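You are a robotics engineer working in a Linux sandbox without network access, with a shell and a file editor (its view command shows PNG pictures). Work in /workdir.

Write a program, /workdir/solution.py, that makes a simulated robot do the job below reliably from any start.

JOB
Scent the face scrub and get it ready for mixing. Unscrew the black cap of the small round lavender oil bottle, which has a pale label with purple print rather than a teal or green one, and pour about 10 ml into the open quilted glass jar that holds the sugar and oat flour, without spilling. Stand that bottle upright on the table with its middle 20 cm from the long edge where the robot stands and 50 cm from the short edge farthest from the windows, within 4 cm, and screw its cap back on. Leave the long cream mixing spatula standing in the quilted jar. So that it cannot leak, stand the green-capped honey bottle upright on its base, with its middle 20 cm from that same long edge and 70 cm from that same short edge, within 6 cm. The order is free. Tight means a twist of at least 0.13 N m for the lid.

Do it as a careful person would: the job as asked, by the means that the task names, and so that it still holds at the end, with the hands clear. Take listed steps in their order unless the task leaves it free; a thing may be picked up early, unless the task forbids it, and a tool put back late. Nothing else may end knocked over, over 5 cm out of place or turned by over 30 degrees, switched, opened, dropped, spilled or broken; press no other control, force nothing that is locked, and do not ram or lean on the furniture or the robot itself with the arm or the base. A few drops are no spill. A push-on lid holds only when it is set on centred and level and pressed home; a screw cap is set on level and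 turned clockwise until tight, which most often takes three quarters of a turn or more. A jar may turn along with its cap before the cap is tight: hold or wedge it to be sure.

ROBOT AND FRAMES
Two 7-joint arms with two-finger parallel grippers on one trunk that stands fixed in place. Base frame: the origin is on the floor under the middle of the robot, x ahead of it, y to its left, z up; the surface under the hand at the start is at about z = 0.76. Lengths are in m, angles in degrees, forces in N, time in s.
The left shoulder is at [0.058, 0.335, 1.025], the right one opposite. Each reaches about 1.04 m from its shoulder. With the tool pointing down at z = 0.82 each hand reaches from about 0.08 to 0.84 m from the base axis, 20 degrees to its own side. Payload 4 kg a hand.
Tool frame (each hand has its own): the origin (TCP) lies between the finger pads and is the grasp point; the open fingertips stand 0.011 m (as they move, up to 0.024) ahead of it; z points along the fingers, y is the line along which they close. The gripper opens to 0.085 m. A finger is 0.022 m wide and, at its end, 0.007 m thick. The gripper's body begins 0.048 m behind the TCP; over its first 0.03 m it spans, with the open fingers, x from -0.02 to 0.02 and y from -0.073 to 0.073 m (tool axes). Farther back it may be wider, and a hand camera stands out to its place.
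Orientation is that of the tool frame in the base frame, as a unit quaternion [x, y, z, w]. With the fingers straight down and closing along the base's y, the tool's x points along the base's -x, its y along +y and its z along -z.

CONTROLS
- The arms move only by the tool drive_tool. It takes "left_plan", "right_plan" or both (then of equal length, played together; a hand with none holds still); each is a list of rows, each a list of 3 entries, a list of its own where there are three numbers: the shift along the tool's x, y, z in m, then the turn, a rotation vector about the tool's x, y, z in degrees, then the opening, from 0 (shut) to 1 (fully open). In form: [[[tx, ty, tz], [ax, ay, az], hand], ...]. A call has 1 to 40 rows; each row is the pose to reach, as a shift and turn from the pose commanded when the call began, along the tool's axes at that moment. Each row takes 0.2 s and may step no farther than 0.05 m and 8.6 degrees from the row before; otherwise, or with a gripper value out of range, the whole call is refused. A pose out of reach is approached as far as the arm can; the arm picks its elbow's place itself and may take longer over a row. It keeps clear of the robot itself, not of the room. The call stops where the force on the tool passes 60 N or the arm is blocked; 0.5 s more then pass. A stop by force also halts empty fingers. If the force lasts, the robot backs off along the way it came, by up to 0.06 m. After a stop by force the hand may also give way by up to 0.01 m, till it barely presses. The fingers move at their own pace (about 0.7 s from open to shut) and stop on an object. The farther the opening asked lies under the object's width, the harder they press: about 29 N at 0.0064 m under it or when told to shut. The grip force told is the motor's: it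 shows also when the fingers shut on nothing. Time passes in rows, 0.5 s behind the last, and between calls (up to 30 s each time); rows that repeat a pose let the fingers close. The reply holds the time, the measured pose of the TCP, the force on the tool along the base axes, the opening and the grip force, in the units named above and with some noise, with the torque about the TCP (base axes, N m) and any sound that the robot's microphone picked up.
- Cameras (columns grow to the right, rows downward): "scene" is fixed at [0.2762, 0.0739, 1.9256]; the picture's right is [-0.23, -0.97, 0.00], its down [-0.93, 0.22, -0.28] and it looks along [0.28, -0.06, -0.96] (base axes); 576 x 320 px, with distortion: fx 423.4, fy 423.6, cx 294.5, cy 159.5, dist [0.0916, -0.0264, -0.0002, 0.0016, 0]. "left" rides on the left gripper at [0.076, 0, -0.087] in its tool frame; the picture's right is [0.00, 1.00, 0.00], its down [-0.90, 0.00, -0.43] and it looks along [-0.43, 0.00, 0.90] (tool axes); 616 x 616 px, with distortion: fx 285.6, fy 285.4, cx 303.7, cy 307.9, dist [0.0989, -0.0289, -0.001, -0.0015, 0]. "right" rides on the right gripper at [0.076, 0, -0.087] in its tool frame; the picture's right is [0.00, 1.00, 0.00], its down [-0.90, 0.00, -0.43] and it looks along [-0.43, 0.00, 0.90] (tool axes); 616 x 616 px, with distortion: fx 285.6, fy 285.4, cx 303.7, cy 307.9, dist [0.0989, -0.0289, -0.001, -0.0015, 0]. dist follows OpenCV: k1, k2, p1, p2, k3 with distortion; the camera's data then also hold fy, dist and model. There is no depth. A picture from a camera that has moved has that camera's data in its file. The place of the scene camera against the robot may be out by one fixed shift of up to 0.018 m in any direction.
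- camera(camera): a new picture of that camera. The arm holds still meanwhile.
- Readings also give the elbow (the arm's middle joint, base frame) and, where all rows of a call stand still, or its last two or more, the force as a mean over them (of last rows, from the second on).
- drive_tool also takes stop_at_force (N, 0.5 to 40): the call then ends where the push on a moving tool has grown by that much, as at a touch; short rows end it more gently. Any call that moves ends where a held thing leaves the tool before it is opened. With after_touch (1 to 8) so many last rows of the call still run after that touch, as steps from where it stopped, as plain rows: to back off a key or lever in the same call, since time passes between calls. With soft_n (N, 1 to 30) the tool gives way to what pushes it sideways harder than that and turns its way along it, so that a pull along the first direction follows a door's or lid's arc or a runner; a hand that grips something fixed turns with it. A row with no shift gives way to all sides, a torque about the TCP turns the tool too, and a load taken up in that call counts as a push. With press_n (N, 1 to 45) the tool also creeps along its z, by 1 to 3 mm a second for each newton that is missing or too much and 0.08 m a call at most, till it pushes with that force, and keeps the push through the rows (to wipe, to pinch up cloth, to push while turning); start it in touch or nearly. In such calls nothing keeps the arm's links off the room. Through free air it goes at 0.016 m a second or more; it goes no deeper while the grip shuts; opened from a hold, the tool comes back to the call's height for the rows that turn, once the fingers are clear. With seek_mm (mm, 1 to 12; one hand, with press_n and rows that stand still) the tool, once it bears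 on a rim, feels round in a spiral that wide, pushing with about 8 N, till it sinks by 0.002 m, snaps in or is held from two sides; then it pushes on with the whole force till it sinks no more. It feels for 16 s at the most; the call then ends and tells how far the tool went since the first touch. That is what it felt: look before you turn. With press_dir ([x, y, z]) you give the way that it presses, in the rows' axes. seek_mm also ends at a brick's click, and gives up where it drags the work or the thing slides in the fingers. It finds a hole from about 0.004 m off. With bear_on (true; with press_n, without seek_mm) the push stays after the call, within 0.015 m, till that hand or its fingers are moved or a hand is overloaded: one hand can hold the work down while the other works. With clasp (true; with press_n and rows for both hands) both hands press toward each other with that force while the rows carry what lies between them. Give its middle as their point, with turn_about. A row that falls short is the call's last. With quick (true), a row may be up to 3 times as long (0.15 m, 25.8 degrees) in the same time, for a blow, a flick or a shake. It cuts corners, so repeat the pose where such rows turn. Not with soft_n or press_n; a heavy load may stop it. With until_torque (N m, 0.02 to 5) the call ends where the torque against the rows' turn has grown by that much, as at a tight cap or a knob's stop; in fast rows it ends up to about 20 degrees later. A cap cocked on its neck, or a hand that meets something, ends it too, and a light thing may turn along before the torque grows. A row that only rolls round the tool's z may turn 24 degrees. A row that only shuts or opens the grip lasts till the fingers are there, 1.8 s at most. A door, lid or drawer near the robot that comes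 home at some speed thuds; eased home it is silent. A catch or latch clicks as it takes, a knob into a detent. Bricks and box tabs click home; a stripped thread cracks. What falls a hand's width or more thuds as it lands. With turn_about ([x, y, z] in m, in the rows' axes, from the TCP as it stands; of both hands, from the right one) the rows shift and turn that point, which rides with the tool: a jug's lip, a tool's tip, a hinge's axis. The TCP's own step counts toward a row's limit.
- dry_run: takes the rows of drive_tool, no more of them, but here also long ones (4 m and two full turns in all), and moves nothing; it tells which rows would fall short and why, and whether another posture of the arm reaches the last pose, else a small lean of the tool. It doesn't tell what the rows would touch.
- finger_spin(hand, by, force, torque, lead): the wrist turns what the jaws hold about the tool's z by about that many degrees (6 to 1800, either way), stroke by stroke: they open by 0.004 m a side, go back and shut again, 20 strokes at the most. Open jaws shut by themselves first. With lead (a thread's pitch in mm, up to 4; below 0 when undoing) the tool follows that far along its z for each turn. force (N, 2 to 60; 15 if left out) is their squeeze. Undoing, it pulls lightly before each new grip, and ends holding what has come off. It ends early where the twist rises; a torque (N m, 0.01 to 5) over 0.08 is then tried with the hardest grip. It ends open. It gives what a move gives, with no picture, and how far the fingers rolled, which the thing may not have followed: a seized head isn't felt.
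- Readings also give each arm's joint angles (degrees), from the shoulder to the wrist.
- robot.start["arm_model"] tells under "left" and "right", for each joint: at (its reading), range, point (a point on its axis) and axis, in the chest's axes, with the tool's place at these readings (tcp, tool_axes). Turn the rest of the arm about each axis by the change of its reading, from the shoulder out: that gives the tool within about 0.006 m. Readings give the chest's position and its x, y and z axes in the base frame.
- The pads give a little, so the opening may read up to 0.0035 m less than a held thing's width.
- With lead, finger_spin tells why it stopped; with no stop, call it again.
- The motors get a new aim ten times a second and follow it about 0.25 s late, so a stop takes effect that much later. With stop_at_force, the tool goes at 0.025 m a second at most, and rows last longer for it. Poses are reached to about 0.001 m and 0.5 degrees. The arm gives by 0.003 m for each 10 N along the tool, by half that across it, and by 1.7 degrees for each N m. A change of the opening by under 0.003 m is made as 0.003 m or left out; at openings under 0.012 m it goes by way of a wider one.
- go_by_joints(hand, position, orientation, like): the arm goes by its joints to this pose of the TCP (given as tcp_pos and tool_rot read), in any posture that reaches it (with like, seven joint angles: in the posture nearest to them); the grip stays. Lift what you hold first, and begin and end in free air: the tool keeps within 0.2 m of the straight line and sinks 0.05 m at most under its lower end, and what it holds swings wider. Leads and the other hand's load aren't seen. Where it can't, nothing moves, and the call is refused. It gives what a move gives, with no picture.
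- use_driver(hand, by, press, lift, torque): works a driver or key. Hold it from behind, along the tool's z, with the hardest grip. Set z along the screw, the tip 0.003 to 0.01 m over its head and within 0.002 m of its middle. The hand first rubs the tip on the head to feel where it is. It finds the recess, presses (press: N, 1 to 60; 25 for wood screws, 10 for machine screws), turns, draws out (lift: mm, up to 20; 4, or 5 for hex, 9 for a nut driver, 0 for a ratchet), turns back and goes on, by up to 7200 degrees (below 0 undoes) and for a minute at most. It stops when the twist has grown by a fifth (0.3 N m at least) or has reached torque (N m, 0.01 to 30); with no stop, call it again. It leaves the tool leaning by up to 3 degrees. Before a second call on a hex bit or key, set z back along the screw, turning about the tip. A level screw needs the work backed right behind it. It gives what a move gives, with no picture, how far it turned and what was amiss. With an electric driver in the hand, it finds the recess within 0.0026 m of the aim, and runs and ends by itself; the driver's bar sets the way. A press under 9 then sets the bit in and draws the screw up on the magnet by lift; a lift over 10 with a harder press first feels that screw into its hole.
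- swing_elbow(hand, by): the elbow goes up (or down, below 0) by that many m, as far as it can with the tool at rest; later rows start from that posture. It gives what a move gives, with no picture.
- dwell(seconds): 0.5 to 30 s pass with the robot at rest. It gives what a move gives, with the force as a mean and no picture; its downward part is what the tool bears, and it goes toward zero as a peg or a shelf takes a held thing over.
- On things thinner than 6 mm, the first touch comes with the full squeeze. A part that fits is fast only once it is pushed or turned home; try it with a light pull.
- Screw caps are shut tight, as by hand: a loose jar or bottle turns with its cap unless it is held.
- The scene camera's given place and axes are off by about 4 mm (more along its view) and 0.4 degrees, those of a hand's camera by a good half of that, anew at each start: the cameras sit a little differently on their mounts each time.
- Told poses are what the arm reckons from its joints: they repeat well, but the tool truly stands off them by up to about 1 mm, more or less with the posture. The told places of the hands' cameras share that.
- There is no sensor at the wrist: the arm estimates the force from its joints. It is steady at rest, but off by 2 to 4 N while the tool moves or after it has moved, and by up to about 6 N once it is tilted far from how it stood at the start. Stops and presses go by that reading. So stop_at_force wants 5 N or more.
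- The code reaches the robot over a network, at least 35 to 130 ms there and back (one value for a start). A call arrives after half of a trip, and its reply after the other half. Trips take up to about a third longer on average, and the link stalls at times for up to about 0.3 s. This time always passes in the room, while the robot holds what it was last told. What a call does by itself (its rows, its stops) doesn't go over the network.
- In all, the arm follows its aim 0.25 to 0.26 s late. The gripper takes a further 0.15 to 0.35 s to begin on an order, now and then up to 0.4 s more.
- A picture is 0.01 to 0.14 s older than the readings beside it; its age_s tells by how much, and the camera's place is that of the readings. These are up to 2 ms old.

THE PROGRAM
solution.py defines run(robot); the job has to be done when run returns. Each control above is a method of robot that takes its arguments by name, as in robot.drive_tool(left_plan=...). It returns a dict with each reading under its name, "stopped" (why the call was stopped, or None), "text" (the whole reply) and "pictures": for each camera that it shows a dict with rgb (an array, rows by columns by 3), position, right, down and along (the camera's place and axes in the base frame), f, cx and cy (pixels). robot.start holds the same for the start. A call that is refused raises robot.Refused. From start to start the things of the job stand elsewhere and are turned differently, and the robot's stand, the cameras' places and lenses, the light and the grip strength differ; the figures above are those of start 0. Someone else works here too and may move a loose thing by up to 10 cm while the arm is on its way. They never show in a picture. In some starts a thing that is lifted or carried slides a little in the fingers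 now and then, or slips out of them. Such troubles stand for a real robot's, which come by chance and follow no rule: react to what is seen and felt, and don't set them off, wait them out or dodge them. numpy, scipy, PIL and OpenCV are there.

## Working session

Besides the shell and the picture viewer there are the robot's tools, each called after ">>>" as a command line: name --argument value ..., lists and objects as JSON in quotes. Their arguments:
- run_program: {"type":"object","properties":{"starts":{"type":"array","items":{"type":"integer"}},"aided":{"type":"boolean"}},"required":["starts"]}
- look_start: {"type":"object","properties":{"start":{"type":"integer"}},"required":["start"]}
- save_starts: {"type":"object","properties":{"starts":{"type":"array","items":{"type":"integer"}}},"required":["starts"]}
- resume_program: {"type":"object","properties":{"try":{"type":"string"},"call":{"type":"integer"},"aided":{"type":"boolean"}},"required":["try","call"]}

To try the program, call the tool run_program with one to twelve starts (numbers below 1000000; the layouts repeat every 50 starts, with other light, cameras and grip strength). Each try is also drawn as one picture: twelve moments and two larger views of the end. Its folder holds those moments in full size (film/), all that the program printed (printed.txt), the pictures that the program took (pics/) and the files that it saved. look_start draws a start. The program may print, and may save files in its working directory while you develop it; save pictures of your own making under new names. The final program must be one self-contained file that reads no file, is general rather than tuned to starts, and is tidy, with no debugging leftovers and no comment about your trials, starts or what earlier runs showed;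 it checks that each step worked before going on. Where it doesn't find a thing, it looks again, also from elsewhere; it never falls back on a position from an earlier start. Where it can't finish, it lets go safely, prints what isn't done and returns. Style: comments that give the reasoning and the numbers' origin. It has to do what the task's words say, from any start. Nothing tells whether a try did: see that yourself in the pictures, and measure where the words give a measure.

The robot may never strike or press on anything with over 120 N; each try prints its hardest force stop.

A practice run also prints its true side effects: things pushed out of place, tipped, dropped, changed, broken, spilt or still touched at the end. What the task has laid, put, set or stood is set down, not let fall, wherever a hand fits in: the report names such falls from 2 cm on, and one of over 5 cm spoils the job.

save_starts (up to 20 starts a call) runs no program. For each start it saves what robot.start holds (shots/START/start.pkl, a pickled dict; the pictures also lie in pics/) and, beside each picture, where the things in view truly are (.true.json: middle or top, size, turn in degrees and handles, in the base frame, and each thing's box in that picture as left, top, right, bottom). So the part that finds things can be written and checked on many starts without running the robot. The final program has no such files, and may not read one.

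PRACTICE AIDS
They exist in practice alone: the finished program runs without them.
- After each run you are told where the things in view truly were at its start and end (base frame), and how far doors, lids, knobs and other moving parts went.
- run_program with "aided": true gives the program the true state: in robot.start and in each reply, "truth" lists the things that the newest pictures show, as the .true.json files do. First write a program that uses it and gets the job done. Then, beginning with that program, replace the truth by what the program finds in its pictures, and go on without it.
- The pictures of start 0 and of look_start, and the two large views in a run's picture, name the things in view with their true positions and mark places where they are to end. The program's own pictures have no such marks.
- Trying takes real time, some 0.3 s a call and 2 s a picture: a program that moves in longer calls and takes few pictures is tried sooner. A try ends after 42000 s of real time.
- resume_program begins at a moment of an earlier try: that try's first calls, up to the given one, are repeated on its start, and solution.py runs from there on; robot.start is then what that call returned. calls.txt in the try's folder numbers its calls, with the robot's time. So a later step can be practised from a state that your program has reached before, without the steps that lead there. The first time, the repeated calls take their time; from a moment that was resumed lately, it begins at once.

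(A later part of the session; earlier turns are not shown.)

>>> run_program --starts '[1,3]' --aided true

```text
start 1: the program ran to its end; ended at 356 s after 173 calls; force stops 0; side effects: none; picture: runs/018_start1/film.png
truly, at the start (base frame, m): lavender oil bottle middle [0.785, 0.365, 0.8], turned -80.0 degrees; quilted glass jar middle [0.94, 0.091, 0.811], turned 142.0 degrees; white table top [0.75, 0.05, 0.76], turned -90.0 degrees; mixing spatula middle [0.58, -0.157, 0.762], turned 87.0 degrees; honey bottle middle [0.766, 0.091, 0.788], turned -66.0 degrees; vanilla cap middle [0.71, 0.295, 0.858], turned -78.0 degrees; vanilla extract bottle middle [0.71, 0.295, 0.811], turned -78.0 degrees; large measuring spoon middle [0.765, -0.092, 0.769], turned 20.0 degrees; lid middle [0.75, 0.435, 0.834], turned -105.0 degrees
truly, at the end (base frame, m): lavender oil bottle middle [0.552, 0.253, 0.8], turned -97.0 degrees; quilted glass jar middle [0.94, 0.091, 0.811], turned 142.0 degrees; white table top [0.75, 0.05, 0.76], turned -90.0 degrees; mixing spatula middle [0.944, 0.093, 0.855], turned -174.0 degrees; honey bottle middle [0.549, 0.051, 0.849], turned 3.0 degrees; honey flip lid middle [0.549, 0.05, 0.947], turned to -0.0 degrees (shut 0.0, open 165.0); honey cap middle [0.549, 0.051, 0.934], turned 3.0 degrees; lid middle [0.552, 0.253, 0.835], turned 170.0 degrees; vanilla cap middle [0.71, 0.295, 0.858], turned -78.0 degrees; vanilla extract bottle middle [0.71, 0.295, 0.811], turned -78.0 degrees; lid middle [0.75, 0.435, 0.834], turned -105.0 degrees; large measuring spoon middle [0.765, -0.092, 0.769], turned 20.0 degrees; metal screw band middle [0.735, 0.198, 0.768], turned -60.0 degrees; tea tree oil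 bottle middle [0.75, 0.435, 0.8], turned -105.0 degrees; flat metal lid middle [0.735, 0.198, 0.761], turned -76.0 degrees; gift jar lid middle [0.705, 0.55, 0.811], turned -90.0 degrees
truly, parts that move: kitchen scale tare button slides from 0 (shut) to 2 (open) mm: -0 at the start, -0 to -0 on the way, -0 at the end; honey flip lid turns from 0 (shut) to 165 (open) degrees: 0 at the start, 0 to 0 on the way, -0 at the end
142.0, 0), ('mixing s', [0.944, 0.093, 0.855], -174.0, 88), ('honey bo', [0.549, 0.05, 0.869], 3.0, 0)]
#160 t339 drive r move<set_down<shift_honey<do_honey p[0.5495, 0.0458, 0.8496] w0.0732 F[-0.5, -1.9, -1.6] q[-26, 90, -75, 90, 15, 28, 84] stopped in row 13 (right hand): the force on the tool changed by as much as was asked; the commanded pose now lies on the row's line, as far along as the tool got
#161 t341 drive r grip<set_down<shift_honey<do_honey p[0.5506, 0.0454, 0.8498] w0.0853 F[-0.6, -2.1, 0.6] q[-26, 90, -75, 90, 15, 28, 84] 
#162 t343 drive r move<set_down<shift_honey<do_honey p[0.5547, -0.0209, 0.913] w0.0853 F[-0.5, -1.1, -1.7] q[-34, 84, -79, 92, 12, 36, 82] 
#163 pic 057_shift_honey_r [('lavender', [0.552, 0.253, 0.8], -97.0, 0), ('quilted ', [0.94, 0.091, 0.811], 142.0, 0), ('mixing s', [0.944, 0.093, 0.855], -174.0, 88), ('honey bo', [0.549, 0.051, 0.849], 3.0, 0)]
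#164 t344 drive l move<travel<go<park p[0.4212, 0.4196, 1.1001] w0.0853 F[0.0, -1.3, 1.2] q[-20, -5, -1, 105, -8, 62, 22] 
#165 t348 drive r move<travel<go<park p[0.4193, -0.4198, 1.0998] w0.0853 F[-1.3, 0.2, -0.7] q[-129, 10, -117, 104, 5, 61, 11] 
#166 t349 drive r move<travel<go<outlook p[0.4199, -0.3004, 1.1001] w0.0853 F[-1.1, -0.4, -1.3] q[-128, 9, -137, 106, 10, 61, -12] 
#167 pic 058_outlook_r [('lavender', [0.552, 0.253, 0.8], -97.0, 0), ('quilted ', [0.94, 0.091, 0.811], 142.0, 0), ('mixing s', [0.944, 0.093, 0.855], -174.0, 88), ('honey bo', [0.549, 0.051, 0.849], 3.0, 0)]
#168 t352 drive r move<travel<go<outlook p[0.5205, -0.1402, 1.0799] w0.0853 F[-2.1, -0.4, -1.1] q[-116, -5, -149, 116, 52, 28, -74] 
#169 pic 059_outlook_r [('lavender', [0.552, 0.253, 0.8], -97.0, 0), ('quilted ', [0.94, 0.091, 0.811], 142.0, 0), ('mixing s', [0.944, 0.093, 0.855], -174.0, 88), ('honey bo', [0.549, 0.051, 0.849], 3.0, 0)]
#170 t354 drive l move<travel<go<outlook p[0.3994, 0.4506, 1.1002] w0.0853 F[2.4, -2.6, 1.3] q[-19, 10, -1, 86, 2, 89, 18] 
#171 pic 060_outlook_l [('lavender', [0.552, 0.253, 0.8], -97.0, 0), ('quilted ', [0.94, 0.091, 0.811], 142.0, 0), ('mixing s', [0.944, 0.093, 0.855], -174.0, 88), ('honey bo', [0.549, 0.051, 0.849], 3.0, 0)]
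#172 t356 drive l move<travel<go<outlook p[0.459, 0.2997, 1.0597] w0.0853 F[1.2, -0.9, 2.0] q[-14, -12, -17, 129, -2, 21, -3] 
#173 pic 061_outlook_l [('lavender', [0.552, 0.253, 0.8], -97.0, 0), ('quilted ', [0.94, 0.091, 0.811], 142.0, 0), ('mixing s', [0.944, 0.093, 0.855], -174.0, 88), ('honey bo', [0.549, 0.051, 0.849], 3.0, 0)]

start 3: the program ran to its end; ended at 346 s after 176 calls; force stops 0; side effects: none; picture: runs/018_start3/film.png
truly, at the start (base frame, m): lavender oil bottle middle [0.735, 0.315, 0.8], turned -80.0 degrees; quilted glass jar middle [0.918, -0.058, 0.811], turned 26.0 degrees; mixing spatula middle [0.482, -0.22, 0.762], turned 73.0 degrees; honey bottle middle [0.716, 0.041, 0.788], turned -66.0 degrees; vanilla cap middle [0.66, 0.245, 0.858], turned -78.0 degrees; large measuring spoon middle [0.715, -0.142, 0.769], turned 20.0 degrees; vanilla extract bottle middle [0.66, 0.245, 0.811], turned -78.0 degrees
truly, at the end (base frame, m): lavender oil bottle middle [0.5, 0.199, 0.8], turned -97.0 degrees; quilted glass jar middle [0.918, -0.058, 0.811], turned 26.0 degrees; white table top [0.7, 0.0, 0.76], turned -90.0 degrees; mixing spatula middle [0.917, -0.057, 0.856], turned 9.0 degrees; honey bottle middle [0.499, 0.001, 0.849], turned 2.0 degrees; honey flip lid middle [0.499, 0.0, 0.947], turned to -0.0 degrees (shut 0.0, open 165.0); honey cap middle [0.499, 0.001, 0.934], turned 2.0 degrees; lid middle [0.5, 0.199, 0.835], turned 172.0 degrees; vanilla cap middle [0.66, 0.245, 0.858], turned -78.0 degrees; vanilla extract bottle middle [0.66, 0.245, 0.811], turned -78.0 degrees; lid middle [0.7, 0.385, 0.834], turned -105.0 degrees; tea tree oil bottle middle [0.7, 0.385, 0.8], turned -105.0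 degrees; gift jar lid middle [0.655, 0.5, 0.811], turned -90.0 degrees; large measuring spoon middle [0.715, -0.142, 0.769], turned 20.0 degrees; small gift jar middle [0.655, 0.5, 0.788], turned -90.0 degrees; metal screw band middle [0.685, 0.148, 0.768], turned -60.0 degrees
truly, parts that move: honey flip lid turns from 0 (shut) to 165 (open) degrees: 0 at the start, 0 to 0 on the way, -0 at the end
 ', [0.918, -0.058, 0.811], 26.0, 0), ('mixing s', [0.917, -0.057, 0.856], 9.0, 91), ('honey bo', [0.501, 0.0, 0.868], 2.0, 0)]
#163 t329 drive r move<set_down<shift_honey<do_honey p[0.5001, -0.0043, 0.8497] w0.0725 F[-0.7, 0.5, -2.7] q[-36, 100, -87, 103, 51, 31, 55] stopped in row 12 (right hand): the force on the tool changed by as much as was asked; the commanded pose now lies on the row's line, as far along as the tool got
#164 t330 drive r grip<set_down<shift_honey<do_honey p[0.4991, -0.005, 0.8501] w0.0847 F[0.0, 0.2, 0.2] q[-36, 100, -87, 103, 51, 31, 55] 
#165 t332 drive r move<set_down<shift_honey<do_honey p[0.5034, -0.0709, 0.9138] w0.0847 F[0.0, -0.3, -0.9] q[-44, 96, -93, 103, 43, 41, 57] 
#166 pic 057_shift_honey_r [('lavender', [0.5, 0.199, 0.8], -97.0, 0), ('quilted ', [0.918, -0.058, 0.811], 26.0, 0), ('mixing s', [0.917, -0.057, 0.856], 9.0, 91), ('honey bo', [0.499, 0.001, 0.849], 2.0, 0)]
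#167 t333 drive l move<travel<go<park p[0.4197, 0.4199, 1.0998] w0.0464 F[0.0, -1.5, 1.2] q[1, -6, 18, 106, -5, 61, 19] 
#168 t337 drive r move<travel<go<park p[0.4202, -0.4195, 1.1005] w0.0847 F[0.5, 1.4, 0.2] q[-107, 21, -110, 103, 22, 65, -8] 
#169 t339 drive r move<travel<go<outlook p[0.4197, -0.2998, 1.0995] w0.0847 F[0.1, 1.3, 1.8] q[-107, 12, -123, 106, 18, 62, -21] 
#170 pic 058_outlook_r [('lavender', [0.5, 0.199, 0.8], -97.0, 0), ('quilted ', [0.918, -0.058, 0.811], 26.0, 0), ('mixing s', [0.917, -0.057, 0.856], 9.0, 91), ('honey bo', [0.499, 0.001, 0.849], 2.0, 0)]
#171 t341 drive r move<travel<go<outlook p[0.5205, -0.1401, 1.0811] w0.0847 F[0.7, 0.9, 1.0] q[-98, -7, -128, 115, 47, 26, -70] 
#172 pic 059_outlook_r [('lavender', [0.5, 0.199, 0.8], -97.0, 0), ('quilted ', [0.918, -0.058, 0.811], 26.0, 0), ('mixing s', [0.917, -0.057, 0.856], 9.0, 91), ('honey bo', [0.499, 0.001, 0.849], 2.0, 0)]
#173 t343 drive l move<travel<go<outlook p[0.3998, 0.4509, 1.1007] w0.0464 F[0.6, -1.8, 0.1] q[-1, 10, 21, 86, -2, 89, 22] 
#174 pic 060_outlook_l [('lavender', [0.5, 0.199, 0.8], -97.0, 0), ('quilted ', [0.918, -0.058, 0.811], 26.0, 0), ('mixing s', [0.917, -0.057, 0.856], 9.0, 91), ('honey bo', [0.499, 0.001, 0.849], 2.0, 0)]
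#175 t346 drive l move<travel<go<outlook p[0.4599, 0.3, 1.0592] w0.0464 F[-1.2, -1.8, 1.6] q[4, -11, -4, 129, 12, 21, -18] 
#176 pic 061_outlook_l [('lavender', [0.5, 0.199, 0.8], -97.0, 0), ('quilted ', [0.918, -0.058, 0.811], 26.0, 0), ('mixing s', [0.917, -0.057, 0.856], 9.0, 91), ('honey bo', [0.499, 0.001, 0.849], 2.0, 0)]
```

View /workdir/runs/018_start1/film.png

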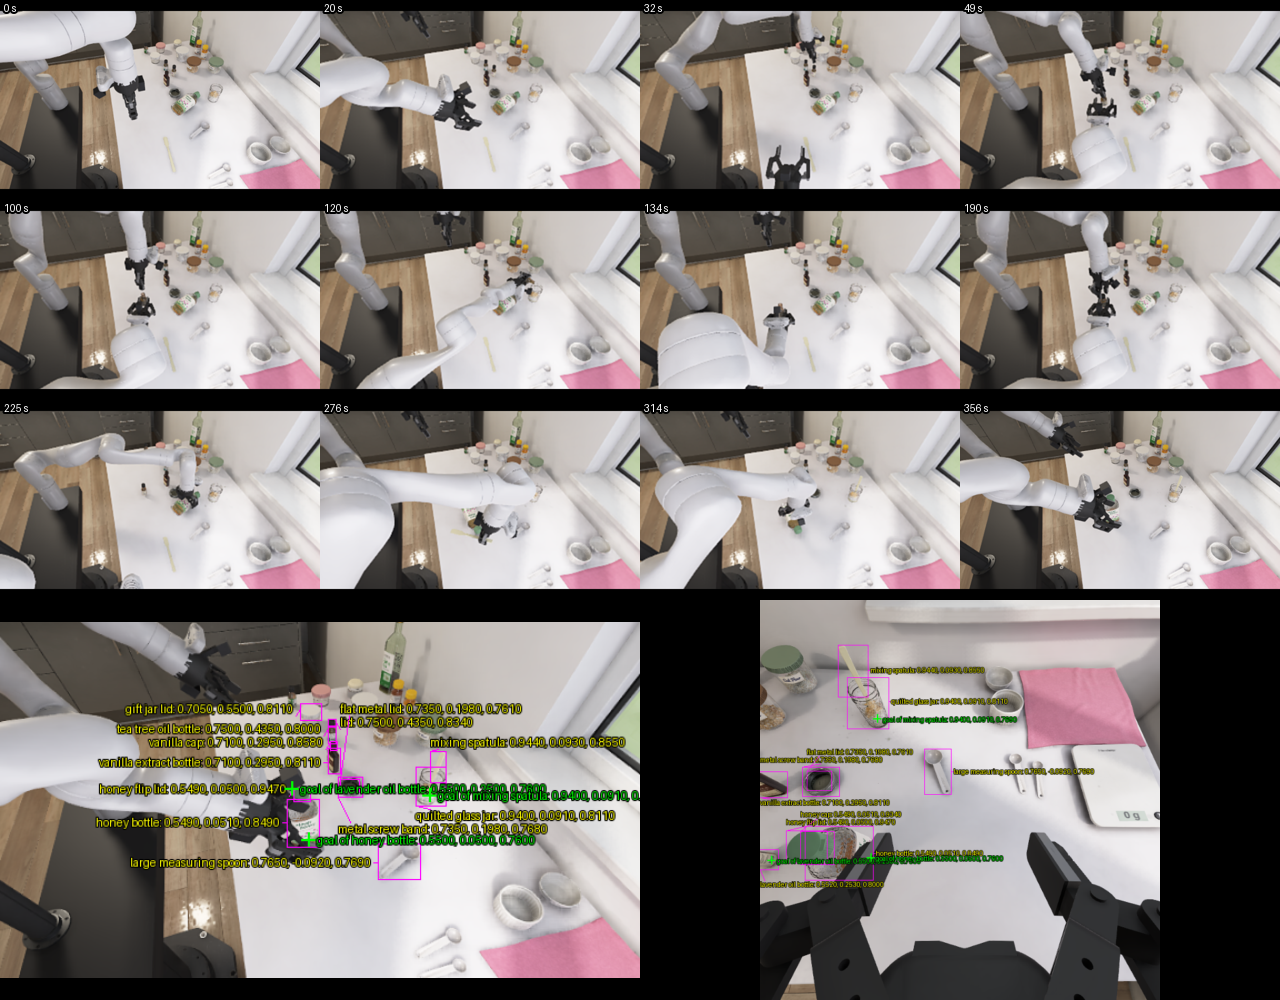

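```bash
cd /workdir; grep -v ' pic ' runs/018_start1/printed.txt | cut -c1-260 | sed -n 28,75p; du -sh runs/018_start1; df -h /workdir | tail -1
```

```text
#43 t106 dwell r inspect_oil<do_oil p[0.4895, 0.0009, 0.9161] w0.0305 F[0.7, -1.0, -1.5] q[1, 40, -12, 113, 96, -50, -33] 
#45 t107 drive r move<inspect_oil<do_oil p[0.4893, -0.0002, 0.915] w0.0305 F[-1.0, -1.1, -1.6] q[-3, 46, -15, 123, 73, -56, -8] 
#46 t108 dwell r inspect_oil<do_oil p[0.4895, -0.0001, 0.915] w0.0305 F[-0.9, -1.0, -1.6] q[-3, 46, -15, 123, 73, -56, -9] 
#48 t112 drive r move<travel<pour<do_oil p[0.8326, 0.0957, 0.9325] w0.0305 F[-1.0, -0.7, -2.7] q[31, 61, 0, 77, -8, -36, 6] 
#50 t114 drive r move<pour<do_oil p[0.9029, 0.1308, 0.9183] w0.0305 F[-3.6, -0.8, -1.8] q[23, 73, -17, 53, -14, -24, -15] 
#52 t115 drive r move<pour<do_oil p[0.9008, 0.1316, 0.8815] w0.0305 F[-2.0, -0.9, -2.1] q[24, 76, -17, 52, -12, -27, -16] 
#54 t120 drive r move<pour<do_oil p[0.9048, 0.1486, 0.8805] w0.0305 F[-1.5, -0.9, -1.4] q[20, 81, -35, 47, -16, -27, -35] 
#55 t123 dwell r pour<do_oil p[0.9048, 0.1485, 0.8808] w0.0305 F[-1.7, -1.1, -1.6] q[20, 81, -35, 47, -16, -26, -35] 
#57 t127 drive r move<pour<do_oil p[0.8308, 0.0972, 0.9339] w0.0305 F[-1.6, -1.1, -2.3] q[31, 61, 1, 77, -8, -36, 5] 
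#59 t130 drive r move<travel<go<return_holder p[0.4909, -0.0002, 0.9348] w0.0305 F[0.9, 0.2, -1.2] q[-2, 42, -14, 123, 74, -56, -13] 
#60 t131 drive r move<inspect_oil<do_oil p[0.4901, -0.0007, 0.9144] w0.0305 F[0.3, -1.4, -0.7] q[1, 40, -11, 113, 96, -51, -33] 
#61 t133 dwell r inspect_oil<do_oil p[0.4899, -0.0005, 0.9144] w0.0305 F[0.3, -1.5, -0.9] q[1, 40, -11, 113, 96, -51, -32] 
#63 t134 drive r move<inspect_oil<do_oil p[0.4895, -0.0, 0.9152] w0.0305 F[-0.7, -1.9, -2.2] q[-3, 45, -15, 124, 72, -56, -8] 
#64 t136 dwell r inspect_oil<do_oil p[0.4895, 0.0002, 0.9154] w0.0305 F[-0.7, -1.8, -1.8] q[-3, 45, -15, 124, 72, -56, -8] 
#66 t137 drive r move<close_oil<do_oil p[0.5178, 0.0762, 0.901] w0.0305 F[-1.2, -2.7, -1.9] q[3, 66, -20, 117, 57, -75, 11] 
#67 t138 drive r move<settle<close_oil<do_oil p[0.5186, 0.0746, 0.901] w0.0305 F[-1.3, -2.4, -2.1] q[2, 66, -20, 117, 57, -75, 11] 
#68 t140 drive l move<close_oil<do_oil p[0.5197, 0.0806, 1.025] w0.0232 F[1.5, -0.8, 1.1] q[38, 31, 18, 70, -9, 81, -1] 
#71 t142 drive l move<close_oil<do_oil p[0.5184, 0.0808, 0.9911] w0.0232 F[-0.1, -1.6, -0.1] q[38, 32, 17, 75, -9, 75, -1] 
#73 t161 drive l close_oil<do_oil p[0.5178, 0.0743, 0.972] w0.0232 F[1.4, -1.5, 2.5] q[38, 33, 16, 76, -9, 72, -1] the left tool went since the first touch: [-0.0008, -0.0056, -0.0096] | stopped in row 3 (left hand): it sank and bears again, or is held from tw
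seek [-0.0011 -0.0064  0.001 ] stopped in row 3 (left hand): it sank and bears again, or is held from two sides; the commanded pose is now the measured one
#75 t190 finge l close_oil<do_oil p[0.5179, 0.0733, 0.9684] w0.0352 F[0.8, -2.8, 1.7] q[28, 33, 0, 76, -1, 72, 28] fingers rolled: 264.0 | strokes: 4 | stopped: the twist at the wrist rose to the torque asked for
spin 264.0 stopped: the twist at the wrist rose to the torque asked for
#77 t191 drive l grip<close_oil<do_oil p[0.5179, 0.0734, 0.9684] w0.0473 F[0.8, -2.7, 1.7] q[28, 33, 0, 76, -1, 72, 28] 
#78 t193 drive l move<roll_to<close_oil<do_oil p[0.5172, 0.0734, 0.9683] w0.0473 F[1.6, -1.7, 1.3] q[33, 33, 8, 76, -6, 72, -5] 
#79 t194 drive l move<close_oil<do_oil p[0.5186, 0.0732, 0.9687] w0.0473 F[1.6, -1.0, 0.5] q[34, 33, 8, 76, -5, 72, -6] 
#80 t195 drive l grip<close_oil<do_oil p[0.5182, 0.0736, 0.9683] w0.0235 F[1.0, -0.6, 1.4] q[34, 33, 8, 76, -5, 72, -6] 
#81 t197 drive r grip<close_oil<do_oil p[0.5184, 0.0746, 0.8987] w0.0693 F[-1.1, -2.2, -0.9] q[2, 66, -20, 117, 57, -75, 12] 
#82 t198 drive r move<close_oil<do_oil p[0.4845, -0.0192, 0.8996] w0.0693 F[-0.3, -0.5, -2.0] q[-9, 66, -15, 126, 70, -80, 16] 
#84 t200 drive r move<close_oil<do_oil p[0.4846, -0.1398, 0.9591] w0.0693 F[-1.1, -0.9, -1.4] q[-24, 54, -8, 127, 89, -83, 1] 
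#85 t200 drive l move<carry<stand_oil<close_oil p[0.5174, 0.0736, 0.9781] w0.0235 F[0.5, -3.6, -0.6] q[34, 32, 8, 75, -4, 73, -6] 
#87 t202 drive l move<carry<stand_oil<close_oil p[0.5512, 0.2502, 0.9792] w0.0235 F[1.3, -1.5, -0.5] q[15, 29, 9, 81, -5, 71, 15] 
#89 t204 drive l move<carry<stand_oil<close_oil p[0.5504, 0.2498, 0.8652] w0.0235 F[0.2, -1.6, 0.8] q[15, 36, 9, 92, -7, 52, 17] 
#91 t206 drive l move<set_down<stand_oil<close_oil p[0.5507, 0.2501, 0.8629] w0.0235 F[0.9, -1.7, 0.5] q[15, 36, 9, 92, -7, 52, 17] stopped in row 5 (left hand): the force on the tool changed by as much as was asked; the commanded pose now lies on the row's li
#92 t207 drive l grip<set_down<stand_oil<close_oil p[0.5507, 0.2501, 0.8629] w0.0465 F[1.1, -1.7, 0.3] q[15, 36, 9, 92, -7, 52, 17] 
#93 t209 drive l move<set_down<stand_oil<close_oil p[0.5503, 0.2493, 0.928] w0.0465 F[1.4, -2.7, -0.2] q[15, 31, 10, 87, -6, 62, 16] 
#95 t211 drive l move<travel<go<park p[0.4202, 0.4202, 1.1004] w0.0465 F[0.1, -0.8, 0.2] q[2, -6, 20, 106, -4, 61, 19] 
#96 t215 drive r move<travel<go<park p[0.4204, -0.4188, 1.1009] w0.0693 F[-0.2, 0.7, 0.0] q[-57, -6, -34, 104, 168, -62, -153] 
#97 t220 drive l move<travel<hover_over<shift_honey p[0.7551, 0.0868, 0.8756] w0.0853 F[1.0, -1.3, 0.2] q[24, 69, 13, 20, -6, 86, -44] 
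#99 t221 drive l move<hover_over<shift_honey p[0.7559, 0.0874, 0.8763] w0.0853 F[1.6, -2.8, 2.6] q[24, 68, 12, 22, -6, 85, -43] 
#100 t225 drive l move<take<shift_honey p[0.7662, 0.0902, 0.7941] w0.0853 F[1.2, -1.8, 0.4] q[23, 73, 12, 26, -6, 76, -43] 
#102 t227 drive l grip<take<shift_honey p[0.7661, 0.0902, 0.7944] w0.0732 F[0.1, -2.4, 1.5] q[23, 73, 12, 26, -6, 76, -43] 
#103 t228 drive l move<carry<shift_honey p[0.7664, 0.0913, 0.8233] w0.0732 F[2.5, -0.2, -2.6] q[23, 73, 12, 21, -6, 81, -43] 
#105 t229 drive l move<carry<shift_honey p[0.7661, 0.0908, 0.8223] w0.0727 F[1.5, -0.4, -1.9] q[23, 73, 12, 21, -6, 81, -43] 
#107 t233 drive l move<carry<shift_honey p[0.5497, 0.05, 0.8219] w0.0727 F[1.8, -0.5, -3.9] q[14, 47, -21, 84, 11, 48, 50] 
#109 t237 drive l move<set_down<shift_honey p[0.55, 0.049, 0.7999] w0.0727 F[0.2, -1.7, -2.8] q[15, 49, -20, 84, 12, 45, 49] stopped in row 14 (left hand): the force on the tool changed by as much as was asked; the commanded pose now lies on the row's line, as
#110 t238 drive l grip<set_down<shift_honey p[0.55, 0.0492, 0.8] w0.0853 F[-0.8, -1.5, -0.4] q[14, 48, -20, 85, 12, 44, 49] 
#111 t240 drive l move<set_down<shift_honey p[0.5491, 0.0588, 0.9097] w0.0853 F[0.5, -2.0, 0.1] q[12, 40, -23, 79, 9, 59, 51] 
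#113 t244 drive l move<travel<go<park p[0.422, 0.42, 1.1017] w0.0853 F[1.0, -1.1, 0.7] q[-20, -5, -1, 104, -7, 62, 22] 
66M	runs/018_start1
/dev/vda        252G  2.1G   80G   3% /
```

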